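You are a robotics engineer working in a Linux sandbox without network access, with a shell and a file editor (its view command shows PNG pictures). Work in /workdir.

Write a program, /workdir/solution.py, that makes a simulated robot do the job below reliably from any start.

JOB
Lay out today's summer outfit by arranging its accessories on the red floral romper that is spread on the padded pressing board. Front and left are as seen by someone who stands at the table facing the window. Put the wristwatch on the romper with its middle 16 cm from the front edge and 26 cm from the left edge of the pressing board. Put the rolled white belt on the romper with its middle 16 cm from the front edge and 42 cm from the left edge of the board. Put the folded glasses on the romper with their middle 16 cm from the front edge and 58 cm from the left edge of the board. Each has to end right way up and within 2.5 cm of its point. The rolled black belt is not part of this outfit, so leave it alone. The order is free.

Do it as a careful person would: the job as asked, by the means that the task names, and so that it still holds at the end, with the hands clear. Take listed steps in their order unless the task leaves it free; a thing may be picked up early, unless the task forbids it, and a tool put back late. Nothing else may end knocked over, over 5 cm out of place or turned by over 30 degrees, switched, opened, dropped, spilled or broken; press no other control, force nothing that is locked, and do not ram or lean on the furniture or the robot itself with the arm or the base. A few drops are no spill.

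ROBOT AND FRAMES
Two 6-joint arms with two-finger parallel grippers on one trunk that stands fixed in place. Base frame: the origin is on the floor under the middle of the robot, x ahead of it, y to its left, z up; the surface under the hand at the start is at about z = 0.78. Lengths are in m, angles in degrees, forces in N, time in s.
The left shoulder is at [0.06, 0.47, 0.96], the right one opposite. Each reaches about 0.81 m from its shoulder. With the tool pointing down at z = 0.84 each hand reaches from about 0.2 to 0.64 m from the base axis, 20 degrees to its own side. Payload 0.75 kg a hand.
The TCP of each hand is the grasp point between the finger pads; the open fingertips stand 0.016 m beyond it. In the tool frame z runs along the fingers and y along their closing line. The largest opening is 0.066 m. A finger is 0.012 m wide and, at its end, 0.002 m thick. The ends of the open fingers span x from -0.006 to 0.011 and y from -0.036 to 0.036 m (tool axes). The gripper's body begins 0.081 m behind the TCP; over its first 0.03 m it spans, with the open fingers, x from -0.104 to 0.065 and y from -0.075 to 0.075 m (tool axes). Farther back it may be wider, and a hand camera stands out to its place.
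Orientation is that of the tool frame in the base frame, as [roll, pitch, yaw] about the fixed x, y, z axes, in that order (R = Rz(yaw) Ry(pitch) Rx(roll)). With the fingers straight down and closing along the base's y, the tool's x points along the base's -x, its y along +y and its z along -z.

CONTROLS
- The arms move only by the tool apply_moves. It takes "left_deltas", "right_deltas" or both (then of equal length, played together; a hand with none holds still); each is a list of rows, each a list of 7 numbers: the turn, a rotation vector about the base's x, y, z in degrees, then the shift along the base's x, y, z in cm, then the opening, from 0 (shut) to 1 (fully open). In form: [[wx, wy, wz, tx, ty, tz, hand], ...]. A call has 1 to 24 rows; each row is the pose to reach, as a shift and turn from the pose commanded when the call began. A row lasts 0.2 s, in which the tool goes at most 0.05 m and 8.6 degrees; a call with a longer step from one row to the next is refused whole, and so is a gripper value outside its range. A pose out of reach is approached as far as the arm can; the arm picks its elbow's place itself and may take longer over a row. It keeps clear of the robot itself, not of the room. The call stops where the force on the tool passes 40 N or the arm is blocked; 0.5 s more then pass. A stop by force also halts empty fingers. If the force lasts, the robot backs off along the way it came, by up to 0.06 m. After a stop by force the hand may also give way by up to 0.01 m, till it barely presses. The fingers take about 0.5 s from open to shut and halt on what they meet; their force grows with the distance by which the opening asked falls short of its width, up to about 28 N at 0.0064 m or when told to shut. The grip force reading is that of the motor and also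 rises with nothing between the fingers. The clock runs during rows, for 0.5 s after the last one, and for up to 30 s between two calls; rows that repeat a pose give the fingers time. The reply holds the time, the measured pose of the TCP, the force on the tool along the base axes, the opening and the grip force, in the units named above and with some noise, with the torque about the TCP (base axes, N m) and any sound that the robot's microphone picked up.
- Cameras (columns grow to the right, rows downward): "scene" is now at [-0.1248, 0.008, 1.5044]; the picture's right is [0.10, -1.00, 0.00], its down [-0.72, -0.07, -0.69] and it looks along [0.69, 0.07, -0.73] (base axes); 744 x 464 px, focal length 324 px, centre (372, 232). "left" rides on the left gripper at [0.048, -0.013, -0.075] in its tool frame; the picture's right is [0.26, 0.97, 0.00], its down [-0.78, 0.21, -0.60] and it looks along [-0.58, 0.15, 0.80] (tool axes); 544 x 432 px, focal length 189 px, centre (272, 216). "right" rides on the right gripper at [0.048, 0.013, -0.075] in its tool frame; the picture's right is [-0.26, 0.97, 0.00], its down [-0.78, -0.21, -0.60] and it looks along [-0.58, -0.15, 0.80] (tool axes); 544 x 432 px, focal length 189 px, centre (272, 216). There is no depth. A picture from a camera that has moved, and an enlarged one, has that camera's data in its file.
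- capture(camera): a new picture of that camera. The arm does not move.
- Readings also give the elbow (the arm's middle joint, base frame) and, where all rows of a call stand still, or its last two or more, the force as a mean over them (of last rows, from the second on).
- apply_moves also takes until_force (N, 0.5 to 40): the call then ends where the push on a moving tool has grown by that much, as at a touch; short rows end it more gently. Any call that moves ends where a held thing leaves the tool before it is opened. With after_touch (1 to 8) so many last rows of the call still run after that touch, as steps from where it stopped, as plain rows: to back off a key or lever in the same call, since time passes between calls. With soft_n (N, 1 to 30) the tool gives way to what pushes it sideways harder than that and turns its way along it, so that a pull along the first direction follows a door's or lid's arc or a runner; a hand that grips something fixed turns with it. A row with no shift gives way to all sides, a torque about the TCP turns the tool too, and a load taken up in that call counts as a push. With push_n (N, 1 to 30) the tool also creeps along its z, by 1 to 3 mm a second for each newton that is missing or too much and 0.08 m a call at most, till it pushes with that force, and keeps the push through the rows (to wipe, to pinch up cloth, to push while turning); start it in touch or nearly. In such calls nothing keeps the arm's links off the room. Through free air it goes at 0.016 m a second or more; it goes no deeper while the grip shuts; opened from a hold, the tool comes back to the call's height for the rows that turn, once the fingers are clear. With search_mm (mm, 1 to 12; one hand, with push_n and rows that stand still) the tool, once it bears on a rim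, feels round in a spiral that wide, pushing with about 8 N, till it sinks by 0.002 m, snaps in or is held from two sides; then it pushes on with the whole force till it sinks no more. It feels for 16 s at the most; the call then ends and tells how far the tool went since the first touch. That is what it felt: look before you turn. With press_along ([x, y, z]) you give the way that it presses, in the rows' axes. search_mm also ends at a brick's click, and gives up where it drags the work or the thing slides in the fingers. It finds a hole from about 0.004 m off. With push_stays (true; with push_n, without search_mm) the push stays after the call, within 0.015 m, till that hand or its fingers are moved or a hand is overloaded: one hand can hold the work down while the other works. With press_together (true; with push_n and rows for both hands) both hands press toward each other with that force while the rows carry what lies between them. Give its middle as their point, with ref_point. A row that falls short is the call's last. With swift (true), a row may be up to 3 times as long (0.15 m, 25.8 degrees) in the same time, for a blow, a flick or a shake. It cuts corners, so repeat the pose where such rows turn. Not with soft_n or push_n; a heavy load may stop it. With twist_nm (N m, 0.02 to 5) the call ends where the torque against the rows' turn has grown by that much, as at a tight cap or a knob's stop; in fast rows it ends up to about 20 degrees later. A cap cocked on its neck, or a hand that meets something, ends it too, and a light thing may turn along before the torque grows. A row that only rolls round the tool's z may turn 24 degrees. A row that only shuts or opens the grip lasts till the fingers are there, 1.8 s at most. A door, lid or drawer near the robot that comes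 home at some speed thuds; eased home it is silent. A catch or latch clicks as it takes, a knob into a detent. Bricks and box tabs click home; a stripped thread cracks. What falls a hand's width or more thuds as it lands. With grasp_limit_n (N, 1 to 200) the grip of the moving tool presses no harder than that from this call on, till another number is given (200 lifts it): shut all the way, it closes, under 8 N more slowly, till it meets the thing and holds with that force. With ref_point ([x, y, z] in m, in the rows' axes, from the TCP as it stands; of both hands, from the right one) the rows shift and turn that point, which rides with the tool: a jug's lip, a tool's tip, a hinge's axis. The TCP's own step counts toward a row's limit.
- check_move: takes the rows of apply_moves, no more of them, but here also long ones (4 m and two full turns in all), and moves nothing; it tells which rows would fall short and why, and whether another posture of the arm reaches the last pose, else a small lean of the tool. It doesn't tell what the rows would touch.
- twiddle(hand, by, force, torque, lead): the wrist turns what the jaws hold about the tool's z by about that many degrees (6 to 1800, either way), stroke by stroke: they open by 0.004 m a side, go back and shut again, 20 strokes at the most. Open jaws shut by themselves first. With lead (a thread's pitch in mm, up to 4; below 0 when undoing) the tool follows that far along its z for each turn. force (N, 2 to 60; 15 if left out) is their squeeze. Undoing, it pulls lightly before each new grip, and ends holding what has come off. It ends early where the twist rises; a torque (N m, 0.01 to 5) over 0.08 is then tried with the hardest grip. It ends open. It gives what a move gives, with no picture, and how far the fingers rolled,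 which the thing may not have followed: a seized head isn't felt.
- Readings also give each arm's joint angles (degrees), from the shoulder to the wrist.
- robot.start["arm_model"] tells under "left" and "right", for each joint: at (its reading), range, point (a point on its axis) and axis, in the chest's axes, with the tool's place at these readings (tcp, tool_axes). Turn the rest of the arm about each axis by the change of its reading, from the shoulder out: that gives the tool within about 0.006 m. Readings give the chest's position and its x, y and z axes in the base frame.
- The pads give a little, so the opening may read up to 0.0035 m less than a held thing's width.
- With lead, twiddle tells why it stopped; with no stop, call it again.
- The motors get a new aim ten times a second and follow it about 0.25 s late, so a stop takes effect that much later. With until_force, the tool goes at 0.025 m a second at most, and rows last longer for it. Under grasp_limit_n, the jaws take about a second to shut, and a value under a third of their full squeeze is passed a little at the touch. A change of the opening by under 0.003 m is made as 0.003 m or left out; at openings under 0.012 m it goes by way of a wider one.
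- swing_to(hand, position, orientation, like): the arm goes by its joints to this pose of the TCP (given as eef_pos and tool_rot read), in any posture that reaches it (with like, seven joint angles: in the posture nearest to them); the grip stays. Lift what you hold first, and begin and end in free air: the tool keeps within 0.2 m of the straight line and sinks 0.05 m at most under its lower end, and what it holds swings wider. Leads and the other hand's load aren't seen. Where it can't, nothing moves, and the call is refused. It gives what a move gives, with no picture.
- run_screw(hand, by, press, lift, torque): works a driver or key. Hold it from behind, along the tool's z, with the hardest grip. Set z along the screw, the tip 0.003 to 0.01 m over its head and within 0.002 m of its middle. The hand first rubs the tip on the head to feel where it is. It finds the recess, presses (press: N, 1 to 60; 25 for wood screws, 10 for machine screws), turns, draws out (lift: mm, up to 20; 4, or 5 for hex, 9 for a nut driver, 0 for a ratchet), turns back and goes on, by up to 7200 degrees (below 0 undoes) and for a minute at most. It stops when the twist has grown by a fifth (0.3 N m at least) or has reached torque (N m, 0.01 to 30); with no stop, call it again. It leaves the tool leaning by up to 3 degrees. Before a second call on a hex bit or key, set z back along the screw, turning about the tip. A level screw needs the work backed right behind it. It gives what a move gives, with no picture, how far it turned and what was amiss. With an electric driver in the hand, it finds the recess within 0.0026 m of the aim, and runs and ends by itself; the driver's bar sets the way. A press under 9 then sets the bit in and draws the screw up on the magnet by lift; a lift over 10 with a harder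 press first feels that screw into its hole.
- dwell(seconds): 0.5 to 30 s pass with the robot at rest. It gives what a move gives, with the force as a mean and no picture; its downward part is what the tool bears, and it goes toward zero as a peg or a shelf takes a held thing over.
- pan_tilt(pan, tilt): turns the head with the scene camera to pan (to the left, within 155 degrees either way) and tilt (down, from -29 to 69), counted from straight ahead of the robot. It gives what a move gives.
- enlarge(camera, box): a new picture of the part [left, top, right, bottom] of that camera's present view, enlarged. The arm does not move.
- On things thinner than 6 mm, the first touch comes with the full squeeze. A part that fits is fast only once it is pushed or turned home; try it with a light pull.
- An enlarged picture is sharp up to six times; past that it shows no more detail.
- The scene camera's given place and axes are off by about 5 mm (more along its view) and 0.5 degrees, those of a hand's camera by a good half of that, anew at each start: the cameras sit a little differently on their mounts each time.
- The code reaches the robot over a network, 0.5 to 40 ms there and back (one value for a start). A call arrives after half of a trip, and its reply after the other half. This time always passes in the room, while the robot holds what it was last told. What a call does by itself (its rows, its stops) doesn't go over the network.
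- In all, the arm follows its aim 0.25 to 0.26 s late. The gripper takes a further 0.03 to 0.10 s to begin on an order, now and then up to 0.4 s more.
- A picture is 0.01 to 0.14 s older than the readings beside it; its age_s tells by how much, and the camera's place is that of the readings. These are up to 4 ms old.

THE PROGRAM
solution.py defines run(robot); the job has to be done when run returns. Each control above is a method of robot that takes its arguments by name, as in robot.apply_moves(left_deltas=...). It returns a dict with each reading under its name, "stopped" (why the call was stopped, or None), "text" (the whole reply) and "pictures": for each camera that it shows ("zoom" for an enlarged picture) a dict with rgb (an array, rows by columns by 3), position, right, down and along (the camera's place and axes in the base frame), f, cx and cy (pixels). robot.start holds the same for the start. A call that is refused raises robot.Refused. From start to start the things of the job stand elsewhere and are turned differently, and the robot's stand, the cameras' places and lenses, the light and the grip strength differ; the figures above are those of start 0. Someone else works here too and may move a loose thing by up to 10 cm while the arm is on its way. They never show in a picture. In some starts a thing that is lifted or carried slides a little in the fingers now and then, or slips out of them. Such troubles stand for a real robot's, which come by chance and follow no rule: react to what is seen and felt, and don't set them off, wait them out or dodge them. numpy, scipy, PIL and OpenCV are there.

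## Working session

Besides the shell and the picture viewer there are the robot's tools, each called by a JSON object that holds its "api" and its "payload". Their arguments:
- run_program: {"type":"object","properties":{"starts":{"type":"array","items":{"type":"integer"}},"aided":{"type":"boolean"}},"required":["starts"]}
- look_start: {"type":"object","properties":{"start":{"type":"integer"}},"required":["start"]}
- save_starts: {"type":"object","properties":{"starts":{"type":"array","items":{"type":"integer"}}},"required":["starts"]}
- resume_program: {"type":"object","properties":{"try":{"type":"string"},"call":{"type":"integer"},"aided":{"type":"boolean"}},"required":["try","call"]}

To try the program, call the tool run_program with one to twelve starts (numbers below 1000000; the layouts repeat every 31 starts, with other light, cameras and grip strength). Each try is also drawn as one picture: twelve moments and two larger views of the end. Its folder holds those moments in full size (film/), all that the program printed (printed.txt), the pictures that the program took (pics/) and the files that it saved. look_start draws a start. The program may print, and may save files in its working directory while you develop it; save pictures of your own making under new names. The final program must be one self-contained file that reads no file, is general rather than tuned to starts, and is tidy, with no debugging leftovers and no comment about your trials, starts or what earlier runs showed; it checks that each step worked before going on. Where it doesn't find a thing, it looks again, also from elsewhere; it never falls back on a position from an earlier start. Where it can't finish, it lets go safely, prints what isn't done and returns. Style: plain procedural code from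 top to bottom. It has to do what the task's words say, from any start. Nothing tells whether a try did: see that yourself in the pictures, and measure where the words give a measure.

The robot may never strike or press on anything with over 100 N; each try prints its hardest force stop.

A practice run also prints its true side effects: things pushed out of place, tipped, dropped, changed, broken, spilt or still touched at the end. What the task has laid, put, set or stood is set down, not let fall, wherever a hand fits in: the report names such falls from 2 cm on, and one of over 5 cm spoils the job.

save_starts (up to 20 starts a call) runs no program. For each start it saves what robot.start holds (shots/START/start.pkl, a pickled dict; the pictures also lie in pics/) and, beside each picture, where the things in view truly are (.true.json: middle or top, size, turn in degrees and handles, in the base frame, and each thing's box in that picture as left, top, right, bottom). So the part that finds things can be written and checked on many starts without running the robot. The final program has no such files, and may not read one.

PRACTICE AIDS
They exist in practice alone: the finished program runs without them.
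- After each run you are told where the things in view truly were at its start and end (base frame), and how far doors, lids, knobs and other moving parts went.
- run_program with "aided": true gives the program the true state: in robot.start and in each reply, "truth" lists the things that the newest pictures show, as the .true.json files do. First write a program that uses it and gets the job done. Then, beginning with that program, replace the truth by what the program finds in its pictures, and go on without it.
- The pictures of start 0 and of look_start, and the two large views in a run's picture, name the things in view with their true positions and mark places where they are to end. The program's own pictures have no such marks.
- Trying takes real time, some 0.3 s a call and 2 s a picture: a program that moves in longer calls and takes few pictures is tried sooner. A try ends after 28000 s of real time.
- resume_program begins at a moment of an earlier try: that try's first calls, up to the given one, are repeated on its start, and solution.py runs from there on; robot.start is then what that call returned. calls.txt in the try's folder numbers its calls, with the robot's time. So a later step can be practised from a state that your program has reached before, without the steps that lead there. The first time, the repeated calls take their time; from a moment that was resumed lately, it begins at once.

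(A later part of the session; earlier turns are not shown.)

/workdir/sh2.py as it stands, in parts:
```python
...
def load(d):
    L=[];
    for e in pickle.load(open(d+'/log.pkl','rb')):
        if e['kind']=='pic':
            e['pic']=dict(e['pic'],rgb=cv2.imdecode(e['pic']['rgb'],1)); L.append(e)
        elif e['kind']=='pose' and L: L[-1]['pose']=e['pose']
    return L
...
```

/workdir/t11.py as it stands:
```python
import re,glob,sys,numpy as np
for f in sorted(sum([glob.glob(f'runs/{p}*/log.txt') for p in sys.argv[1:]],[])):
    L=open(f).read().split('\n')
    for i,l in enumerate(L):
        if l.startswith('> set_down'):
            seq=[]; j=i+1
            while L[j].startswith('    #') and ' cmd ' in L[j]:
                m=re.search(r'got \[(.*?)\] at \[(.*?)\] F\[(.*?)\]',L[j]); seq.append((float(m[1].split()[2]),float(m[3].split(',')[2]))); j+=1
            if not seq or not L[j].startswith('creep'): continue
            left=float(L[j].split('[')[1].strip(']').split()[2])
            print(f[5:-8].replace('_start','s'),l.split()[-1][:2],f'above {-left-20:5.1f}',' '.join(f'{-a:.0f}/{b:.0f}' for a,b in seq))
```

{"api": "run_program", "payload": {"starts": [10,11,13,16,18,19,20,43,45,46,48,49], "aided": true}}

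```text
start 10: the program ran to its end; ended at 172 s after 170 calls; force stops 0; side effects: none; picture: runs/016_start10/film.png
truly, at the start (base frame, m): white belt middle [0.385, -0.044, 0.799], turned 0.0 degrees; red floral romper middle [0.765, -0.074, 0.793], its own corners [[0.477, -0.44, 0.793], [1.052, -0.439, 0.793], [1.005, 0.283, 0.793], [0.526, 0.283, 0.793]], 100% lying open; folded glasses middle [0.347, -0.32, 0.801], turned 0.0 degrees; wristwatch middle [0.394, 0.247, 0.785], turned 90.0 degrees; rolled belt middle [0.35, -0.4, 0.799], turned 0.0 degrees
truly, at the end (base frame, m): white belt middle [0.629, -0.07, 0.812], turned -5.0 degrees; red floral romper middle [0.765, -0.074, 0.793], its own corners [[0.477, -0.439, 0.793], [1.052, -0.439, 0.793], [1.005, 0.283, 0.793], [0.525, 0.281, 0.793]], 100% lying open; folded glasses middle [0.624, -0.232, 0.814], turned 55.0 degrees; wristwatch middle [0.625, 0.093, 0.799], turned 119.0 degrees; rolled belt middle [0.35, -0.4, 0.799], turned 0.0 degrees; left hasp middle [0.444, -0.79, 0.873], turned to 100.0 degrees (shut 0.0, open 100.0)
truly, parts that move: left table drawer slides from 0 (shut) to 340 (open) mm: 0 at the start, 0 to 0 on the way, 0 at the end; left hasp turns from 0 (shut) to 100 (open) degrees: 100 at the start, 100 to 100 on the way, 100 at the end; iron heat dial turns from 0 (shut) to 270 (open) degrees: 0 at the start, 0 to 0 on the way, 0 at the end
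takes 4 failed 1 ['survey: scene watch miss 5 [-4.  3.] belt miss 1 [1. 1.] glasses miss 2 [ 1. -1.] missing []']

start 11: the program ran to its end; ended at 165 s after 166 calls; force stops 0; side effects: none; picture: runs/016_start11/film.png
truly, at the start (base frame, m): white belt middle [0.325, -0.079, 0.799], turned 0.0 degrees; red floral romper middle [0.765, -0.074, 0.793], its own corners [[0.477, -0.44, 0.793], [1.052, -0.439, 0.793], [1.005, 0.283, 0.793], [0.526, 0.283, 0.793]], 100% lying open; folded glasses middle [0.375, -0.262, 0.801], turned 0.0 degrees; wristwatch middle [0.428, 0.256, 0.785], turned 90.0 degrees; rolled belt middle [0.35, -0.4, 0.799], turned 0.0 degrees
truly, at the end (base frame, m): white belt middle [0.623, -0.067, 0.812], turned -7.0 degrees; red floral romper middle [0.765, -0.073, 0.793], its own corners [[0.476, -0.435, 0.793], [1.052, -0.44, 0.793], [1.005, 0.283, 0.793], [0.526, 0.282, 0.793]], 100% lying open; folded glasses middle [0.621, -0.224, 0.814], turned 17.0 degrees; wristwatch middle [0.626, 0.101, 0.799], turned 134.0 degrees; rolled belt middle [0.35, -0.4, 0.799], turned 0.0 degrees; left hasp middle [0.444, -0.79, 0.873], turned to 100.0 degrees (shut 0.0, open 100.0)
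truly, parts that move: left hasp turns from 0 (shut) to 100 (open) degrees: 100 at the start, 100 to 100 on the way, 100 at the end; left table drawer slides from 0 (shut) to 340 (open) mm: 0 at the start, 0 to 0 on the way, 0 at the end; iron heat dial turns from 0 (shut) to 270 (open) degrees: 0 at the start, 0 to 0 on the way, 0 at the end
takes 3 failed 0 ['survey: scene watch miss 12 [-1. 12.] belt miss 6 [-5.  3.] glasses miss 6 [-2.  5.] missing []']

start 13: the program ran to its end; ended at 155 s after 153 calls; force stops 0; side effects: none; picture: runs/016_start13/film.png
truly, at the start (base frame, m): white belt middle [0.322, -0.059, 0.799], turned 0.0 degrees; red floral romper middle [0.765, -0.074, 0.793], its own corners [[0.477, -0.44, 0.793], [1.052, -0.439, 0.793], [1.005, 0.283, 0.793], [0.526, 0.283, 0.793]], 100% lying open; folded glasses middle [0.299, -0.319, 0.801], turned 0.0 degrees; wristwatch middle [0.426, 0.17, 0.785], turned 90.0 degrees; rolled belt middle [0.35, -0.4, 0.799], turned 0.0 degrees
truly, at the end (base frame, m): white belt middle [0.63, -0.075, 0.812], turned -6.0 degrees; red floral romper middle [0.764, -0.075, 0.793], its own corners [[0.477, -0.439, 0.793], [1.053, -0.439, 0.793], [1.002, 0.281, 0.793], [0.524, 0.28, 0.793]], 100% lying open; folded glasses middle [0.621, -0.23, 0.814], turned 24.0 degrees; wristwatch middle [0.622, 0.08, 0.799], turned 134.0 degrees; rolled belt middle [0.35, -0.4, 0.799], turned 0.0 degrees; left hasp middle [0.444, -0.79, 0.873], turned to 100.0 degrees (shut 0.0, open 100.0)
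truly, parts that move: left table drawer slides from 0 (shut) to 340 (open) mm: 0 at the start, 0 to 0 on the way, 0 at the end; left hasp turns from 0 (shut) to 100 (open) degrees: 100 at the start, 100 to 100 on the way, 100 at the end; iron heat dial turns from 0 (shut) to 270 (open) degrees: 0 at the start, 0 to 0 on the way, 0 at the end
takes 3 failed 0 ['survey: scene watch miss 10 [-6. -8.] belt miss 4 [ 2. -3.] glasses miss 2 [-2.  0.] missing []']

start 16: the program ran to its end; ended at 206 s after 209 calls; force stops 0; side effects: none; picture: runs/016_start16/film.png
truly, at the start (base frame, m): white belt middle [0.368, -0.141, 0.799], turned 0.0 degrees; red floral romper middle [0.765, -0.124, 0.793], its own corners [[0.477, -0.49, 0.793], [1.052, -0.489, 0.793], [1.005, 0.233, 0.793], [0.526, 0.233, 0.793]], 100% lying open; folded glasses middle [0.336, -0.321, 0.801], turned 0.0 degrees; wristwatch middle [0.375, 0.071, 0.785], turned 90.0 degrees; rolled belt middle [0.35, -0.45, 0.799], turned 0.0 degrees; padded pressing board middle [0.765, -0.12, 0.786], turned 0.0 degrees
truly, at the end (base frame, m): white belt middle [0.628, -0.123, 0.812], turned -2.0 degrees; red floral romper middle [0.764, -0.125, 0.793], its own corners [[0.477, -0.489, 0.793], [1.052, -0.489, 0.793], [1.003, 0.231, 0.793], [0.525, 0.232, 0.793]], 100% lying open; folded glasses middle [0.625, -0.284, 0.814], turned 10.0 degrees; wristwatch middle [0.628, 0.038, 0.799], turned 133.0 degrees; rolled belt middle [0.35, -0.45, 0.799], turned 0.0 degrees; left hasp middle [0.444, -0.84, 0.873], turned to 100.0 degrees (shut 0.0, open 100.0)
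truly, parts that move: left table drawer slides from 0 (shut) to 340 (open) mm: 0 at the start, 0 to 0 on the way, 0 at the end; left hasp turns from 0 (shut) to 100 (open) degrees: 100 at the start, 100 to 100 on the way, 100 at the end; iron heat dial turns from 0 (shut) to 270 (open) degrees: 0 at the start, 0 to 0 on the way, 0 at the end
takes 5 failed 1 ['survey: scene watch miss 3 [ 2. -2.] belt miss 5 [ 0. -5.] glasses miss 7 [ 0. -7.] missing []']

start 18: the program ran to its end; ended at 156 s after 152 calls; force stops 0; side effects: none; picture: runs/016_start18/film.png
truly, at the start (base frame, m): white belt middle [0.377, -0.088, 0.799], turned 0.0 degrees; red floral romper middle [0.765, -0.074, 0.793], its own corners [[0.477, -0.44, 0.793], [1.052, -0.439, 0.793], [1.005, 0.283, 0.793], [0.526, 0.283, 0.793]], 100% lying open; folded glasses middle [0.254, -0.2, 0.801], turned 0.0 degrees; wristwatch middle [0.346, 0.162, 0.785], turned 90.0 degrees; rolled belt middle [0.35, -0.4, 0.799], turned 0.0 degrees
truly, at the end (base frame, m): white belt middle [0.627, -0.072, 0.812], turned -4.0 degrees; red floral romper middle [0.765, -0.074, 0.793], its own corners [[0.477, -0.439, 0.793], [1.052, -0.439, 0.793], [1.005, 0.283, 0.793], [0.526, 0.283, 0.793]], 100% lying open; folded glasses middle [0.622, -0.232, 0.814], turned 16.0 degrees; wristwatch middle [0.628, 0.094, 0.799], turned 130.0 degrees; rolled belt middle [0.35, -0.4, 0.799], turned 0.0 degrees; left hasp middle [0.444, -0.79, 0.873], turned to 100.0 degrees (shut 0.0, open 100.0)
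truly, parts that move: left hasp turns from 0 (shut) to 100 (open) degrees: 100 at the start, 100 to 100 on the way, 100 at the end; left table drawer slides from 0 (shut) to 340 (open) mm: 0 at the start, 0 to 0 on the way, 0 at the end; middle table drawer slides from 0 (shut) to 340 (open) mm: 0 at the start, 0 to 0 on the way, 0 at the end; iron heat dial turns from 0 (shut) to 270 (open) degrees: 0 at the start, 0 to 0 on the way, 0 at the end
takes 3 failed 0 ['survey: scene watch miss 5 [1. 5.] belt miss 1 [-0. -1.] glasses miss 2 [-1. -2.] missing []']

start 19: the program ran to its end; ended at 205 s after 202 calls; force stops 0; side effects: none; picture: runs/016_start19/film.png
truly, at the start (base frame, m): white belt middle [0.365, -0.116, 0.799], turned 0.0 degrees; red floral romper middle [0.765, -0.074, 0.793], its own corners [[0.477, -0.44, 0.793], [1.052, -0.439, 0.793], [1.005, 0.283, 0.793], [0.526, 0.283, 0.793]], 100% lying open; folded glasses middle [0.346, -0.216, 0.801], turned 0.0 degrees; wristwatch middle [0.296, 0.158, 0.785], turned 90.0 degrees; rolled belt middle [0.35, -0.4, 0.799], turned 0.0 degrees
truly, at the end (base frame, m): white belt middle [0.628, -0.075, 0.812], turned -2.0 degrees; red floral romper middle [0.765, -0.074, 0.793], its own corners [[0.477, -0.439, 0.793], [1.052, -0.439, 0.793], [1.005, 0.283, 0.793], [0.526, 0.283, 0.793]], 100% lying open; folded glasses middle [0.628, -0.237, 0.814], turned -1.0 degrees; wristwatch middle [0.624, 0.086, 0.799], turned 129.0 degrees; rolled belt middle [0.35, -0.4, 0.799], turned 0.0 degrees; left hasp middle [0.444, -0.79, 0.873], turned to 100.0 degrees (shut 0.0, open 100.0)
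truly, parts that move: left hasp turns from 0 (shut) to 100 (open) degrees: 100 at the start, 100 to 100 on the way, 100 at the end; left table drawer slides from 0 (shut) to 340 (open) mm: 0 at the start, 0 to 0 on the way, 0 at the end; iron heat dial turns from 0 (shut) to 270 (open) degrees: 0 at the start, 0 to 0 on the way, 0 at the end
takes 5 failed 1 ['survey: scene watch miss 6 [-3. -5.] belt miss 7 [ 0. -7.] glasses miss 10 [  1. -10.] missing []']

start 20: the program ran to its end; ended at 168 s after 173 calls; force stops 0; side effects: none; picture: runs/016_start20/film.png
truly, at the start (base frame, m): white belt middle [0.341, -0.09, 0.799], turned 0.0 degrees; red floral romper middle [0.765, -0.074, 0.793], its own corners [[0.477, -0.44, 0.793], [1.052, -0.439, 0.793], [1.005, 0.283, 0.793], [0.526, 0.283, 0.793]], 100% lying open; folded glasses middle [0.345, -0.306, 0.801], turned 0.0 degrees; wristwatch middle [0.416, 0.225, 0.785], turned 90.0 degrees; rolled belt middle [0.35, -0.4, 0.799], turned 0.0 degrees
truly, at the end (base frame, m): white belt middle [0.635, -0.079, 0.812], turned -7.0 degrees; red floral romper middle [0.765, -0.074, 0.793], its own corners [[0.478, -0.439, 0.793], [1.052, -0.439, 0.793], [1.005, 0.283, 0.793], [0.526, 0.283, 0.793]], 100% lying open; folded glasses middle [0.629, -0.235, 0.814], turned 7.0 degrees; wristwatch middle [0.636, 0.093, 0.799], turned 136.0 degrees; rolled belt middle [0.35, -0.4, 0.799], turned 0.0 degrees; left hasp middle [0.444, -0.79, 0.873], turned to 100.0 degrees (shut 0.0, open 100.0)
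truly, parts that move: left hasp turns from 0 (shut) to 100 (open) degrees: 100 at the start, 100 to 100 on the way, 100 at the end; left table drawer slides from 0 (shut) to 340 (open) mm: 0 at the start, 0 to 0 on the way, 0 at the end; iron heat dial turns from 0 (shut) to 270 (open) degrees: 0 at the start, 0 to 0 on the way, 0 at the end
takes 4 failed 1 ['survey: scene watch miss 8 [7. 4.] belt miss 10 [ 6. -8.] glasses miss 8 [ 4. -7.] missing []']

start 43: the program ran to its end; ended at 180 s after 179 calls; force stops 0; side effects: none; picture: runs/016_start43/film.png
truly, at the start (base frame, m): white belt middle [0.351, -0.118, 0.799], turned 0.0 degrees; red floral romper middle [0.765, -0.074, 0.793], its own corners [[0.477, -0.44, 0.793], [1.052, -0.439, 0.793], [1.005, 0.283, 0.793], [0.526, 0.283, 0.793]], 100% lying open; folded glasses middle [0.312, -0.232, 0.801], turned 0.0 degrees; wristwatch middle [0.324, 0.105, 0.785], turned 90.0 degrees; rolled belt middle [0.35, -0.4, 0.799], turned 0.0 degrees
truly, at the end (base frame, m): white belt middle [0.622, -0.072, 0.812], turned -5.0 degrees; red floral romper middle [0.764, -0.074, 0.793], its own corners [[0.477, -0.438, 0.793], [1.052, -0.438, 0.793], [1.003, 0.281, 0.793], [0.526, 0.283, 0.793]], 100% lying open; folded glasses middle [0.621, -0.228, 0.814], turned 11.0 degrees; wristwatch middle [0.628, 0.093, 0.799], turned 136.0 degrees; rolled belt middle [0.35, -0.4, 0.799], turned 0.0 degrees; left hasp middle [0.444, -0.79, 0.873], turned to 100.0 degrees (shut 0.0, open 100.0)
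truly, parts that move: left table drawer slides from 0 (shut) to 340 (open) mm: 0 at the start, 0 to 0 on the way, 0 at the end; left hasp turns from 0 (shut) to 100 (open) degrees: 100 at the start, 100 to 100 on the way, 100 at the end; iron heat dial turns from 0 (shut) to 270 (open) degrees: 0 at the start, 0 to 0 on the way, 0 at the end
takes 4 failed 1 ['survey: scene watch miss 4 [-1.  3.] belt miss 7 [-7. -2.] glasses miss 6 [-6. -0.] missing []']

start 45: the program ran to its end; ended at 184 s after 180 calls; force stops 0; side effects: none; picture: runs/016_start45/film.png
truly, at the start (base frame, m): white belt middle [0.354, -0.19, 0.799], turned 0.0 degrees; red floral romper middle [0.765, -0.074, 0.793], its own corners [[0.477, -0.44, 0.793], [1.052, -0.439, 0.793], [1.005, 0.283, 0.793], [0.526, 0.283, 0.793]], 100% lying open; folded glasses middle [0.341, -0.271, 0.801], turned 0.0 degrees; wristwatch middle [0.281, 0.13, 0.785], turned 90.0 degrees; rolled belt middle [0.35, -0.4, 0.799], turned 0.0 degrees
truly, at the end (base frame, m): white belt middle [0.621, -0.075, 0.812], turned 37.0 degrees; red floral romper middle [0.765, -0.074, 0.793], its own corners [[0.477, -0.439, 0.793], [1.052, -0.439, 0.793], [1.004, 0.282, 0.793], [0.526, 0.283, 0.793]], 100% lying open; folded glasses middle [0.621, -0.225, 0.814], turned 12.0 degrees; wristwatch middle [0.633, 0.093, 0.799], turned 135.0 degrees; rolled belt middle [0.35, -0.4, 0.799], turned 0.0 degrees; left hasp middle [0.444, -0.79, 0.873], turned to 100.0 degrees (shut 0.0, open 100.0)
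truly, parts that move: left hasp turns from 0 (shut) to 100 (open) degrees: 100 at the start, 100 to 100 on the way, 100 at the end; left table drawer slides from 0 (shut) to 340 (open) mm: 0 at the start, 0 to 0 on the way, 0 at the end; iron heat dial turns from 0 (shut) to 270 (open) degrees: 0 at the start, 0 to 0 on the way, 0 at the end
takes 4 failed 0 ['survey: scene watch miss 6 [6. 2.] belt miss 8 [-6. -5.] glasses miss 6 [-6.  2.] missing []']

start 46: the program ran to its end; ended at 187 s after 179 calls; force stops 0; side effects: none; picture: runs/016_start46/film.png
truly, at the start (base frame, m): white belt middle [0.348, -0.11, 0.799], turned 0.0 degrees; red floral romper middle [0.765, -0.074, 0.793], its own corners [[0.477, -0.44, 0.793], [1.052, -0.439, 0.793], [1.005, 0.283, 0.793], [0.526, 0.283, 0.793]], 100% lying open; folded glasses middle [0.33, -0.234, 0.801], turned 0.0 degrees; wristwatch middle [0.275, 0.186, 0.785], turned 90.0 degrees; rolled belt middle [0.35, -0.4, 0.799], turned 0.0 degrees
truly, at the end (base frame, m): white belt middle [0.63, -0.072, 0.812], turned -5.0 degrees; red floral romper middle [0.765, -0.074, 0.793], its own corners [[0.477, -0.439, 0.793], [1.052, -0.439, 0.793], [1.005, 0.283, 0.793], [0.526, 0.282, 0.793]], 100% lying open; folded glasses middle [0.628, -0.228, 0.814], turned 15.0 degrees; wristwatch middle [0.623, 0.098, 0.799], turned 124.0 degrees; rolled belt middle [0.35, -0.4, 0.799], turned 0.0 degrees; left hasp middle [0.444, -0.79, 0.873], turned to 100.0 degrees (shut 0.0, open 100.0)
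truly, parts that move: left hasp turns from 0 (shut) to 100 (open) degrees: 100 at the start, 100 to 100 on the way, 100 at the end; left table drawer slides from 0 (shut) to 340 (open) mm: 0 at the start, 0 to 0 on the way, 0 at the end; iron heat dial turns from 0 (shut) to 270 (open) degrees: 0 at the start, 0 to 0 on the way, 0 at the end
takes 4 failed 1 ['survey: scene watch miss 8 [-4.  7.] belt miss 4 [ 2. -4.] glasses miss 5 [ 5. -1.] missing []']

start 48: the program ran to its end; ended at 193 s after 196 calls; force stops 0; side effects: none; picture: runs/016_start48/film.png
truly, at the start (base frame, m): white belt middle [0.367, -0.149, 0.799], turned 0.0 degrees; red floral romper middle [0.765, -0.074, 0.793], its own corners [[0.477, -0.44, 0.793], [1.052, -0.439, 0.793], [1.005, 0.283, 0.793], [0.526, 0.283, 0.793]], 100% lying open; folded glasses middle [0.345, -0.307, 0.801], turned 0.0 degrees; wristwatch middle [0.251, 0.134, 0.785], turned 90.0 degrees; rolled belt middle [0.35, -0.4, 0.799], turned 0.0 degrees
truly, at the end (base frame, m): white belt middle [0.628, -0.074, 0.812], turned 12.0 degrees; red floral romper middle [0.765, -0.074, 0.793], its own corners [[0.477, -0.439, 0.793], [1.052, -0.439, 0.793], [1.005, 0.283, 0.793], [0.526, 0.282, 0.793]], 100% lying open; folded glasses middle [0.626, -0.227, 0.814], turned 19.0 degrees; wristwatch middle [0.627, 0.095, 0.799], turned 127.0 degrees; rolled belt middle [0.35, -0.4, 0.799], turned 0.0 degrees; left hasp middle [0.444, -0.79, 0.873], turned to 100.0 degrees (shut 0.0, open 100.0)
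truly, parts that move: left table drawer slides from 0 (shut) to 340 (open) mm: 0 at the start, 0 to 0 on the way, 0 at the end; left hasp turns from 0 (shut) to 100 (open) degrees: 100 at the start, 100 to 100 on the way, 100 at the end; iron heat dial turns from 0 (shut) to 270 (open) degrees: 0 at the start, 0 to 0 on the way, 0 at the end
takes 3 failed 0 ['survey: scene watch miss 4 [-2.  4.] belt miss 6 [-2. -6.] glasses miss 0 [0. 0.] missing []']

start 49: the program ran to its end; ended at 158 s after 156 calls; force stops 0; side effects: none; picture: runs/016_start49/film.png
truly, at the start (base frame, m): white belt middle [0.377, -0.088, 0.799], turned 0.0 degrees; red floral romper middle [0.765, -0.074, 0.793], its own corners [[0.477, -0.44, 0.793], [1.052, -0.439, 0.793], [1.005, 0.283, 0.793], [0.526, 0.283, 0.793]], 100% lying open; folded glasses middle [0.254, -0.2, 0.801], turned 0.0 degrees; wristwatch middle [0.346, 0.162, 0.785], turned 90.0 degrees; rolled belt middle [0.35, -0.4, 0.799], turned 0.0 degrees
truly, at the end (base frame, m): white belt middle [0.628, -0.068, 0.812], turned -2.0 degrees; red floral romper middle [0.765, -0.074, 0.793], its own corners [[0.477, -0.44, 0.793], [1.052, -0.439, 0.793], [1.005, 0.283, 0.793], [0.526, 0.283, 0.793]], 100% lying open; folded glasses middle [0.626, -0.229, 0.814], turned 21.0 degrees; wristwatch middle [0.629, 0.096, 0.799], turned 141.0 degrees; rolled belt middle [0.35, -0.4, 0.799], turned 0.0 degrees; left hasp middle [0.444, -0.79, 0.873], turned to 100.0 degrees (shut 0.0, open 100.0)
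truly, parts that move: left hasp turns from 0 (shut) to 100 (open) degrees: 100 at the start, 100 to 100 on the way, 100 at the end; left table drawer slides from 0 (shut) to 340 (open) mm: 0 at the start, 0 to 0 on the way, 0 at the end; middle table drawer slides from 0 (shut) to 340 (open) mm: 0 at the start, 0 to 0 on the way, 0 at the end; iron heat dial turns from 0 (shut) to 270 (open) degrees: 0 at the start, 0 to 0 on the way, 0 at the end
takes 3 failed 0 ['survey: scene watch miss 5 [1. 5.] belt miss 1 [-0. -1.] glasses miss 2 [ 1. -2.] missing []']
```

```bash
cd /workdir; for r in runs/016_*; do echo == $r; grep -B3 "^take: FAILED" <(grep -v "^    #\|^> \|^examine" $r/log.txt) | cut -c1-175; grep "left the tool\|passed its\|fall short\|^slide" $r/log.txt | cut -c1-175 | head -5; done; python t11.py 016
```

```text
== runs/016_start10
make_plan: watch left point [0.     0.     0.0204] z [-0.6428  0.     -0.766 ] az -90 turn 45 strain 0.00 0.00 clear 29 55
hand_look: watch m 1.05 [ 0.3899  0.2508  0.7749 88.3572  0.      0.    ] change [ 4.  11.1 -5.1 -1.7] vs true [-6.1 -4.2 -5.1] yaw -2 tilt 0.0
hand_look: watch m 0.07 None change None 
take: FAILED
== runs/016_start11
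== runs/016_start13
== runs/016_start16
make_plan: glasses right point [0.     0.008  0.0347] z [ 0.4226 -0.31   -0.8517] az 8 turn 0 strain 0.00 0.00 clear 51 38
hand_look: glasses m 0.74 [ 0.3252 -0.3376  0.7747 -3.7943  0.      0.    ] change [-10.2 -14.4  -5.3  -3. ] vs true [-10.8 -16.6  -5.3] yaw -4 tilt 0.0
hand_look: glasses m 0.01 None change None 
take: FAILED
    #32 t32 l cmd [251.6 -32.7   8.5] got [49.7 -8.2 16.8] at [0.429, 0.066, 0.8494] F[6.6, -5.5, -1.2] o 0.0 j6 31.4 stopped in row 3 (left hand): the held thing left the too
== runs/016_start18
== runs/016_start19
creep: False left [  2.9  -1.7 -12.9]
hand_look: belt m 1.06 [ 0.3615 -0.1168  0.7748  0.057   0.      0.    ] change [9.3 8.5 0.2 0. ] vs true [ 6.1 -9.8 -4.2] yaw 0 tilt 1.0
creep: True left [ 0.1 -0.1  0.6]
take: FAILED
    #149 t149 r cmd [256.8  36.9   8.1] got [17.3  2.6 11.8] at [0.381, -0.1447, 0.8595] F[-0.9, -0.6, -1.2] o 0.0 j6 37.6 stopped in row 1 (right hand): the held thing left t
== runs/016_start20
survey: scene watch miss 8 [7. 4.] belt miss 10 [ 6. -8.] glasses miss 292 [-281.  -78.] missing []
make_plan: glasses right point [0.     0.008  0.0347] z [ 0.4226 -0.31   -0.8517] az 9 turn 10 strain 0.00 0.00 clear 17 42
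hand_look: glasses m 0.71 [ 0.3223 -0.3222  0.7714 -4.9314  0.      0.    ] change [-22.4  -8.6  -8.6  -4.7] vs true [-22.7 -16.2  -8.6] yaw -5 tilt 0.0
take: FAILED
== runs/016_start43
make_plan: belt right point [ 0.0031 -0.0285  0.044 ] z [ 0.5    0.    -0.866] az 0 turn 15 strain 0.00 0.48 clear 39 92
hand_look: belt m 1.13 [ 0.3256 -0.1108  0.7776  0.4765  0.      0.    ] change [-3.9 10.1 -2.4  0. ] vs true [-5.8  6.4 -1.4] yaw 0 tilt 1.0
hand_look: belt m 0.18 None change None 
take: FAILED
== runs/016_start45
    #33 t34 l cmd [344.3 -40.4   8.1] got [109.5 -14.   13.1] at [0.3983, 0.1207, 0.8465] F[-0.5, -0.2, -0.5] o 0.0 j6 22.8 stopped in row 6 (left hand): the held thing left t
== runs/016_start46
make_plan: watch left point [0.     0.     0.0204] z [-0.6428  0.     -0.766 ] az -90 turn 50 strain 0.00 0.09 clear 121 54
hand_look: watch m 0.99 [ 0.2706  0.1926  0.7746 90.8207  0.      0.    ] change [-9.8  5.  -5.4  1. ] vs true [-4.4  6.6 -4.4] yaw 1 tilt 1.0
hand_look: watch m 0.04 None change None 
take: FAILED
== runs/016_start48
slide_watch: [ 0.33    0.1372  0.78   90.053   0.      0.    ]
== runs/016_start49
016s10 be above   0.5 3/3 4/3 3/4 4/3 4/3 -0/6 -0/8
016s10 gl above  -2.7 -1/-1 1/2 4/-1 1/2 2/1 6/0 1/5 0/7
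016s10 wa above  -1.0 4/5 6/5 3/5 3/4 7/5 0/8
016s11 wa above   8.2 1/5 3/5 5/5 5/4 0/9
016s11 be above   3.4 5/-1 0/4 9/0 5/2 -0/5 1/7
016s11 gl above   1.9 1/5 6/4 5/3 1/6 4/6 3/9 0/10
016s13 wa above -10.2 5/5 4/5 7/5 7/4 4/5 4/3 1/6 0/8
016s13 be above   3.1 2/0 6/3 1/4 6/3 2/6 1/9
016s13 gl above  -6.7 1/5 4/5 5/5 6/4 7/4 3/5 2/5 0/9
016s16 be above  -2.6 8/3 8/1 4/2 0/5 4/4 2/5 0/9
016s16 wa above  -8.5 6/4 5/5 5/4 7/6 6/5 3/5 0/8
016s16 gl above   0.6 1/4 6/1 3/4 5/6 4/7 2/8 0/9
016s18 wa above   0.9 -0/4 5/4 4/4 6/4 4/4 2/7 0/10
016s18 be above   1.0 6/5 10/-1 2/3 1/6 0/6 1/4 0/11
016s18 gl above  -2.4 -0/5 5/4 6/5 9/3 1/5 0/6 2/9
016s19 wa above  -6.8 0/5 5/3 4/5 6/3 6/4 7/4 1/6 0/7
016s19 gl above  -3.4 5/4 4/4 4/6 6/4 3/6 5/5 0/8
016s19 be above  -2.4 4/0 5/1 4/3 6/3 4/1 2/4 -0/6 0/6 0/8
016s20 wa above  -0.9 6/3 -1/3 6/3 4/5 6/5 2/7 0/10
016s20 be above   5.9 3/3 5/4 6/3 0/5 0/8
016s20 gl above -10.5 1/5 5/4 6/5 4/4 7/4 6/5 3/6 0/7
016s43 wa above   0.5 1/4 7/4 4/5 8/5 0/5 1/7 0/7 -0/8
016s43 gl above  -0.8 1/3 3/5 6/5 4/4 6/5 1/7 1/8
016s43 be above   3.3 4/2 3/3 6/-1 1/2 0/6 0/10
016s45 be above   6.0 3/3 6/3 2/4 5/4 0/7
016s45 gl above  -2.8 1/5 6/3 5/5 6/5 5/5 2/6 1/8
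016s45 wa above   1.5 2/5 2/6 4/3 6/5 6/5 1/8
016s46 be above   1.2 2/1 3/4 6/4 4/5 5/4 2/5 -0/7 0/12
016s46 gl above  -5.1 4/5 5/5 5/6 4/6 8/3 2/5 -0/9
016s46 wa above   3.6 4/5 4/5 4/5 4/4 2/6 -0/10
016s48 be above  -1.8 -3/0 1/3 7/2 4/0 5/2 2/3 1/6 0/5 0/6 0/8
016s48 gl above  -2.1 1/4 5/5 5/5 8/2 3/5 1/7 1/9
016s48 wa above   5.4 4/4 1/6 4/4 5/5 3/8 0/10
016s49 wa above   0.5 -1/5 7/4 7/4 2/4 4/4 3/7 0/9
016s49 be above  -0.4 3/4 6/4 5/5 5/3 5/3 -0/10
016s49 gl above  -4.0 3/3 2/5 6/5 6/5 5/5 3/5 0/7 1/8
```

```bash
cd /workdir && python - <<'E'
import glob,pickle,numpy as np,re
np.set_printoptions(precision=1,suppress=True)
NM={'watch':'wristwatch','belt':'white belt','glasses':'folded glasses'}
D={n:[] for n in NM}
for r in sorted(glob.glob('runs/01[12356]_*')):
    L=pickle.load(open(r+'/log.pkl','rb')); T=[e for e in L if e['kind']=='pic'][-1]['alltruth']
    s=[e['s'] for e in L if e['kind']=='txt' and e['s'].startswith('survey:')][-1]
    by=-.12 if T['rolled belt']['centre'][1]<-.43 else -.07
    for n,fl in (('watch',.26),('belt',.42),('glasses',.58)):
        m=re.search(n+r' miss (\d+) \[(.*?)\]',s)
        if not m or int(m[1])>40: continue
        t=(np.array(T[NM[n]]['centre'][:2])-(.625,by+.42-fl))*1000
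        D[n].append(np.r_[t,np.array(m[2].split(),float)-t,T[NM[n]]['tilt']])
for n,v in D.items():
    v=np.array(v); print(n,len(v),'true-words mean',v[:,:2].mean(0),'sd',v[:,:2].std(0),'max',np.linalg.norm(v[:,:2],axis=1).max().round(1),'max vs mark',np.linalg.norm(v[:,:2]+(5,0),axis=1).max().round(1),'| measured-true mean',v[:,2:4].mean(0),'sd',v[:,2:4].std(0),'max',abs(v[:,2:4]).max(0),'tilt',v[:,4].max())
E
```

```text
watch 29 true-words mean [2.2 2.7] sd [3.6 5.4] max 12.0 max vs mark 16.3 | measured-true mean [-2.9  0.3] sd [1.2 1.3] max [6. 3.] tilt 4.0
belt 20 true-words mean [ 2.3 -2.1] sd [4.1 4. ] max 13.5 max vs mark 17.5 | measured-true mean [-3.1 -0.2] sd [0.9 1.4] max [5. 3.] tilt 1.0
glasses 15 true-words mean [-1.1 -0. ] sd [3.1 3.7] max 7.6 max vs mark 10.6 | measured-true mean [ 0.1 -2. ] sd [1.7 1.3] max [2. 3.] tilt 0.0
```

```bash
cd /workdir && ls && cat build.sh && wc -l main.py && sed -n 1,300p main.py
```

```text
bench.py
brief.sh
build.sh
devtail.py
dump.py
e1.py
e2.py
e3.py
e4.py
e5.py
e6.py
ed.py
fmt.sh
geo.py
gfit.py
gfit2.py
kin.py
lib_aided.py
main.py
main_v1.py
main_v2.py
main_v3.py
o1.txt
o2.txt
old_collect.py
old_vision.py
p_vision.py
pics
runs
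sh2.py
sh3.py
sheet.py
shots
solution.py
start0
t1.py
t10.py
t11.py
t2.py
t3.py
t4.py
t5.py
t6.py
t7.py
t8.py
t9.py
t_board.py
t_fing.py
t_fing2.py
t_fing3.py
t_fing4.py
t_fit.py
t_ortho.py
t_rect.py
t_scan.py
t_white.py
tri.py
views.pkl
#!/bin/bash
cd /workdir; if [ "$1" = final ]; then cp main.py solution.py; else (cat main.py; echo; echo "DROP_TEST = '$1'.split()"; cat devtail.py) > solution.py; fi; python -c "import solution"
848 main.py
"""Lay the wristwatch, the white belt and the glasses out on the romper.

Lengths are in metres and angles in degrees.  The pose of a thing has six numbers: the x, y and z
of its underside, its turn about the vertical, and its tilts about x and y.
"""
import cv2
import numpy as np
from scipy.optimize import linprog
from scipy.spatial import cKDTree
from scipy.spatial.transform import Rotation

FROM_FRONT = 0.16
FROM_LEFT = {'watch': 0.26, 'belt': 0.42, 'glasses': 0.58}
TOLERANCE = 0.025
NEAR_ENOUGH = 0.015
MOST_TRIES = 10

TABLE = 0.780
CLOTH = 0.794
BOARD_SIZE = (0.60, 0.84)
UP = np.array([0.0, 0.0, 1.0])
SHOULDER = {'left': np.array([0.06, 0.47, 0.96]), 'right': np.array([0.06, -0.47, 0.96])}
FULLY_OPEN = 0.066
HEAD_POSES = ((-4, 52), (14, 60), (-22, 46))

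READINGS = {}                                            # the robot's latest reply
JAWS = {'left': FULLY_OPEN, 'right': FULLY_OPEN}         # the openings asked for
CAMERAS = {}                                             # each camera's data on its mount
MOUNT_ERROR = {}                                         # how far it truly sits from there


# ---------------------------------------------------------------- shapes

def turn(axis, degrees):
    return Rotation.from_euler(axis, degrees, degrees=True)


def level(point, yaw=0):
    """A pose without tilt; also a step from one pose to another."""
    return np.r_[point, yaw, 0.0, 0.0]


def placed(points, pose):
    return turn('zxy', pose[3:]).apply(points) + pose[:3]


def path(corners, spacing=0.003):
    """Evenly spaced points along a line through corners that are given in millimetres."""
    corners = np.array(corners, float) / 1000
    length = np.r_[0, np.cumsum(np.linalg.norm(np.diff(corners, axis=0), axis=1))]
    at = np.linspace(0, length[-1], int(length[-1] / spacing) + 2)
    return np.stack([np.interp(at, length, corners[:, k]) for k in range(3)], -1)


def arc(height, radius, angles):
    """Level points round the vertical axis; the radius may change from point to point."""
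    a = np.radians(angles)
    return np.stack([radius * np.cos(a), radius * np.sin(a), height + 0 * a], -1)


def rings(height, radii, count):
    return np.vstack([arc(height, radius, np.arange(count) * 360 / count) for radius in radii])


def spiral(first, last, count, outward=0.0):
    """Points on the upper edge of a rolled belt, by the angle from its buckle end."""
    angles = np.linspace(first, last, count)
    return arc(0.038, 0.0436 - 0.0052 * angles / 360 + outward, -angles)


def strap(across):
    return np.vstack([path([(26 * s, y, 4), (104 * s, y, 2)], 0.008) for s in (-1, 1) for y in across])


def lens_rim(side):
    a = np.linspace(0, 2 * np.pi, 25)
    u, v = [np.sign(w) * np.abs(w) ** 0.8 for w in (np.cos(a), np.sin(a))]
    return path(np.stack([33.3 * side + 26 * u, -13 + 7.3 * v, 20 + 18 * v], -1), 0.005)


def board_edges(grow):
    """The board's front and side edges, from the middle of its front, moved out by some mm."""
    half = BOARD_SIZE[1] * 500
    return np.vstack([path([(2 - grow, 20 - half, 1), (2 - grow, half - 20, 1)], 0.02)]
                     + [path([(20, s * (half + grow), 9), (260, s * (half + grow), 9)], 0.006) for s in (-1, 1)])


def finger_edges(grow):
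    """The outline of the open fingertips in the tool frame, moved out by some mm."""
    return np.vstack([path([(-3.4 - grow, 33 * s, -5), (-0.6 - grow, 33 * s, 14.2 + grow),
                            (9.5 + grow, 33 * s, 14.2 + grow), (14 + grow, 40.5 * s, -5)], 0.001) for s in (-1, 1)])


def finger(opening, side, length=0.097):
    """Points on the end of one finger, in the tool frame."""
    return np.array([(x, side * min(opening / 2 + thick, 0.075), 0.016 - back)
                     for back in np.arange(0, length, 0.006) for thick in (0, 0.002 + 0.42 * back)
                     for x in np.linspace(-0.003 - 0.17 * back, 0.011 + 0.3 * back, 4)])


def hand_body(opening):
    """Points on the fingers and on the gripper's body, in the tool frame."""
    body = [(x, y, z) for x in np.linspace(-0.104, 0.065, 9) for y in np.linspace(-0.075, 0.075, 9) for z in (-0.081, -0.111)]
    return np.vstack([finger(opening, -1), finger(opening, 1), body])


BUCKLE = path([(46.6, -11.5, 36), (75.6, 3, 36), (78.6, 3, 30), (78.6, 3, 4)])
FRAME = np.vstack([
    lens_rim(1), lens_rim(-1), path([(-8, -8.5, 31), (8, -8.5, 31)]),
    path([(61, -7.5, 32.5), (67, -4.5, 30), (65, 8, 25.5), (-35, 21, 18.5), (-56, 16, 2.5)]),
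    path([(-61, -7.5, 32.5), (-67, -4.5, 31), (-65, 2.5, 29), (39, 14, 18.5), (57, 9.5, 2.5)])])
HALO = np.vstack([FRAME + shift for shift in rings(0, (0.0045,), 4)])

# For each kind of thing:
#   rough, fine  how it looks: rows of (feature map, points on the thing, weight)
#   clear        how far its ground points keep from it in a picture
#   least, sure  the fine match at which it may be there, and at which it surely is
#   yaws, flips  the turns to search, and further turns that look much alike
#   heart        the point that pictures fix best
#   middle       the middle of its outline
#   body         points on its outside
#   straddle     how far the fingers go in past its top, with some room to spare
#   width, force what the jaws read when they hold it, and how hard they may
KINDS = {
    'watch': dict(
        rough=[('brown', strap((0,)), 0.8), ('brown', strap((-19, 19)), -0.8),
               ('white', rings(0.0095, (0.003, 0.009), 8), 0.6), ('white', rings(0.0095, (0.025,), 16), -0.6)],
        fine=[('brown', strap((-6, 6)), 0.5), ('brown', strap((-13, 13)), -0.5),
              ('white', rings(0.0095, (0.0159,), 40), 0.7), ('white', rings(0.0095, (0.0177,), 40), -0.7)],
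        clear=0, least=0.5, sure=0.7, yaws=range(0, 180, 4), flips=(0,), heart=(0, 0, 0.0095), middle=(0, 0, 0),
        body=np.vstack([rings(z, (0.019,), 20) for z in (0, 0.01)] + [path([(-117, y, 3), (117, y, 3)], 0.004) for y in (-10, 10)]),
        straddle=0.025, width=(0.031, 0.044), force=20),
    'belt': dict(
        rough=[('stripes', rings(0.038, (0.027, 0.036), 14), 0.5), ('stripes', rings(0.038, (0.012, 0.051), 14), -0.5),
               ('grey', rings(0.038, (0.027, 0.036), 14), 0.5), ('grey', rings(0.038, (0.056,), 14), -0.5)],
        fine=[('white', spiral(5, 1530, 150), 1.0), ('white', spiral(5, 1170, 110, -0.0026), -0.8),
              ('white', spiral(5, 355, 30, 0.0026), -0.2), ('wire', BUCKLE, 0.3)],
        clear=0, least=0.45, sure=0.6, yaws=(0,), flips=range(0, 360, 30), heart=(0, 0, 0.038), middle=(0.0196, -0.001, 0),
        body=np.vstack([BUCKLE, rings(0.038, (0.02, 0.032), 20)] + [rings(z, (0.044,), 48) for z in (0, 0.01, 0.02, 0.03, 0.038)]),
        straddle=0.026, width=(0.022, 0.043), force=40),
    'glasses': dict(
        rough=[('wire', FRAME[::2], 0.7), ('brown wire', FRAME[::2], 0.7)],
        fine=[('odd', FRAME, 0.6), ('odd', HALO, -0.6), ('brown', FRAME, 0.7), ('brown', HALO, -0.7)], clear=0.004,
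        least=0.47, sure=0.58, yaws=range(0, 360, 6), flips=(0, 180), heart=(0, 0, 0.022), middle=(0, 0, 0),
        body=FRAME, straddle=0.05, width=(0.028, 0.050), force=14)}
KINDS['black belt'] = KINDS['belt']


def surface_at(board, points):
    x, y, _ = turn('z', -board[3]).apply(points - board[:3]).T
    return np.where((0 < x) & (x < BOARD_SIZE[0]) & (abs(y) < BOARD_SIZE[1] / 2), CLOTH, TABLE)


def resting(board, name, pose):
    """The pose in which a thing lies at that place: flat, or propped up by the board's edge."""
    arms = turn('z', pose[3]).apply(KINDS[name]['body'])
    ground = surface_at(board, arms + pose[:3]) - np.where(arms[:, 2] < 0.005, 0, arms[:, 2])
    z, *slopes = linprog((1, 0, 0), -np.c_[np.ones(len(arms)), arms[:, :2]], -ground, bounds=(None, None)).x
    return np.r_[pose[:2], z, pose[3], np.degrees(np.arctan([slopes[1], -slopes[0]]))]


def goal_point(board, name):
    return placed((FROM_FRONT, BOARD_SIZE[1] / 2 - FROM_LEFT[name], CLOTH - TABLE), board)


def goal_pose(board, name, yaw):
    return level(goal_point(board, name) - turn('z', yaw).apply(KINDS[name]['middle']), yaw)


def miss(board, name, pose):
    return np.linalg.norm((placed(KINDS[name]['middle'], pose) - goal_point(board, name))[:2])


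# ---------------------------------------------------------------- matching shapes to pictures

def project(view, points):
    """Pixel columns and rows of points."""
    ray = np.asarray(points) - view['position']
    depth = np.maximum(ray @ view['along'], 1e-3)
    return (view['cx'] + view['f'] * (ray @ view['right']) / depth,
            view['cy'] + view['f'] * (ray @ view['down']) / depth)


def sample(image, view, points):
    """The picture's values at a two-dimensional array of points."""
    u, v = project(view, points)
    return cv2.remap(image, np.float32(u - 0.5), np.float32(v - 0.5), cv2.INTER_LINEAR,
                     borderMode=cv2.BORDER_REPLICATE)


def pixels_per_mm(view, point):
    return view['f'] / max((np.asarray(point) - view['position']) @ view['along'], 0.05) / 1000


def blur(image, sigma):
    return cv2.GaussianBlur(image, (0, 0), max(sigma, 0.3))


def log_colour(rgb):
    return np.log(blur(rgb.astype(np.float32), 0.6) + 12)


def from_above(view, points, scale):
    """The part of a picture that shows the points, redrawn as if the camera looked straight down."""
    x, y, z = view['position']
    height, step = points[:, 2].mean(), 0.001 / scale
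    flat = view['position'] + (points - view['position']) * (height - z) / np.minimum(points[:, 2:] - z, -0.04)
    low, high = flat.min(0), flat.max(0)
    xs, ys = [np.arange(high[k], low[k], -step) - step / 2 for k in (0, 1)]
    grid = np.stack(np.meshgrid(xs, ys, [height], indexing='ij'), -1)[:, :, 0]
    rgb = blur(view['rgb'], 0.5 * pixels_per_mm(view, grid.mean((0, 1))) / scale)
    return dict(rgb=sample(rgb, view, grid), hidden=sample(np.float32(view['hidden']), view, grid) > 0,
                position=view['position'], right=np.array([0, -1, 0]), down=np.array([-1, 0, 0]), along=-UP,
                f=(z - height) / step, cx=(high[1] - y) / step, cy=(high[0] - x) / step)


def features(view, mm):
    """Maps that hardly depend on the light, for a picture with so many pixels to the millimetre."""
    shown = ~view['hidden']
    usual = np.median(view['rgb'][shown], axis=0) if shown.any() else 0
    rgb = np.uint8(np.where(shown[..., None], view['rgb'], usual))
    colour = log_colour(rgb)

    small = cv2.resize(rgb, None, fx=1 / mm, fy=1 / mm, interpolation=cv2.INTER_AREA)
    change = colour - log_colour(cv2.resize(cv2.medianBlur(small, 53), shown.shape[::-1]))
    light = change.mean(2)
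    tint = np.linalg.norm(change - light[..., None], axis=2)
    browner = change[..., 0] - change[..., 1]
    bluer = change[..., 2] - change[..., 0]
    not_wood = 0.6 * np.hypot(1.1 * light, 4 * tint).clip(0, 1) + 0.4 * np.maximum(browner / 0.15, bluer / 0.4).clip(0, 1)

    redness = colour[..., 0] - colour[..., 1]
    red = ((redness - 0.55) / 0.3).clip(0, 1)
    red_share = blur(red, 12 * mm)
    cloth_redness, cloth_red = [blur(red * part, 12 * mm) / (red_share + 1e-4) for part in (redness, colour[..., 0])]
    not_flower = (0.6 - 3 * (colour[..., 0] - cloth_red)).clip(0.2, 1)
    not_cloth = (1.6 - 2 * redness / cloth_redness.clip(0.5)).clip(0, 1) * not_flower

    odd = np.where(red_share > 0.02, np.minimum(not_cloth, not_wood), not_wood) * shown

    hue = colour @ np.float32((1, -1.5, 0.5))
    cast = np.median(np.r_[hue[shown & (hue < 0.2)], 0]).clip(-0.02, 0.07)
    brown = np.float32(np.interp(hue - cast, (-0.01, 0.11, 0.23, 0.43), (0, 1, 1, 0))) * shown
    white = colour.min(2)
    ripple = np.sqrt(blur((white - blur(white, 1.5 * mm)) ** 2, 1.5 * mm))
    return {'white': white, 'bright': colour.max(2), 'brown': brown, 'odd': odd, 'wire': odd - blur(odd, 6 * mm), 'brown wire': brown - blur(brown, 6 * mm),
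            'stripes': np.minimum(ripple / 0.15, 1), 'grey': np.exp(white - colour.max(2))}


def scan(view, maps, terms, low, high, surface, yaws, count=1, step=0.003):
    """The best few (match, pose) of a shape that lies on a level surface between two corners."""
    pad = int(max(np.linalg.norm(points, axis=1).max() for _, points, _ in terms) / step) + 2
    xs, ys = [np.arange(low[k] - pad * step, high[k] + pad * step, step) for k in (0, 1)]
    grid = np.stack(np.meshgrid(xs, ys, [surface], indexing='ij'), -1)[:, :, 0]
    rows, columns = len(xs) - 2 * pad, len(ys) - 2 * pad
    sigma = 670 * step * pixels_per_mm(view, grid.mean((0, 1)))
    soft = {name: blur(maps[name], sigma) for name in {term[0] for term in terms}}
    layers = {}
    match = np.zeros((len(yaws), rows, columns), np.float32)
    for k, yaw in enumerate(yaws):
        for name, points, weight in terms:
            for i, j, layer in np.rint(turn('z', yaw).apply(points) / step).astype(int):
                if (name, layer) not in layers:
                    layers[name, layer] = sample(soft[name], view, grid + layer * step * UP)
                match[k] += weight / len(points) * layers[name, layer][pad + i:, pad + j:][:rows, :columns]
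    found, best, gap = [], match.max(0), int(0.03 / step)
    for _ in range(count):
        i, j = np.unravel_index(best.argmax(), best.shape)
        found.append((float(best[i, j]), level(grid[pad + i, pad + j], yaws[match[:, i, j].argmax()])))
        best[max(i - gap, 0):i + gap, max(j - gap, 0):j + gap] = -9
    return found


def fit(view, maps, stages, pose, pivot, spread):
    """Shift and turn a shape till it best matches the maps; gives (match, pose).

    A stage is (terms, blur in mm, rounds).  `spread` tells how far the shape is expected to
    shift sideways and along the line of sight, to tilt and to turn about its pivot.
    """
    rng = np.random.default_rng(0)
    pivot = placed(pivot, pose)
    mm = pixels_per_mm(view, pivot)
    sight = (pivot - view['position']) / np.linalg.norm(pivot - view['position'])
    directions = np.array([(1, 0, 0), (0, 1, 0), sight])
    spread = np.array(spread, float)[[0, 0, 1, 2, 2, 3]]
    mean, cov = np.zeros(6), np.eye(6)
    for terms, sigma, rounds in stages:
        soft = {name: blur(maps[name], sigma * mm) for name in {term[0] for term in terms}}
        arms = [placed(points, pose) - pivot for _, points, _ in terms]
        cov = 2 * cov + 0.01 * np.eye(6)
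        for _ in range(rounds):
            trial = rng.multivariate_normal(mean, cov, 400)
            trial[0] = mean
            shifts, turns = (trial * spread)[:, :3] @ directions, (trial * spread)[:, 3:]
            axes = Rotation.from_rotvec(turns, degrees=True).as_matrix().transpose(0, 2, 1)
            match = sum(weight * sample(soft[name], view, arm @ axes + pivot + shifts[:, None]).mean(1)
                        for (name, _, weight), arm in zip(terms, arms))
            best = np.argsort(0.002 * (trial ** 2).sum(1) - match)[:40]
            cov = 0.3 * cov + 0.7 * (trial[best] - mean).T @ (trial[best] - mean) / len(best)
            mean = trial[best].mean(0)
```

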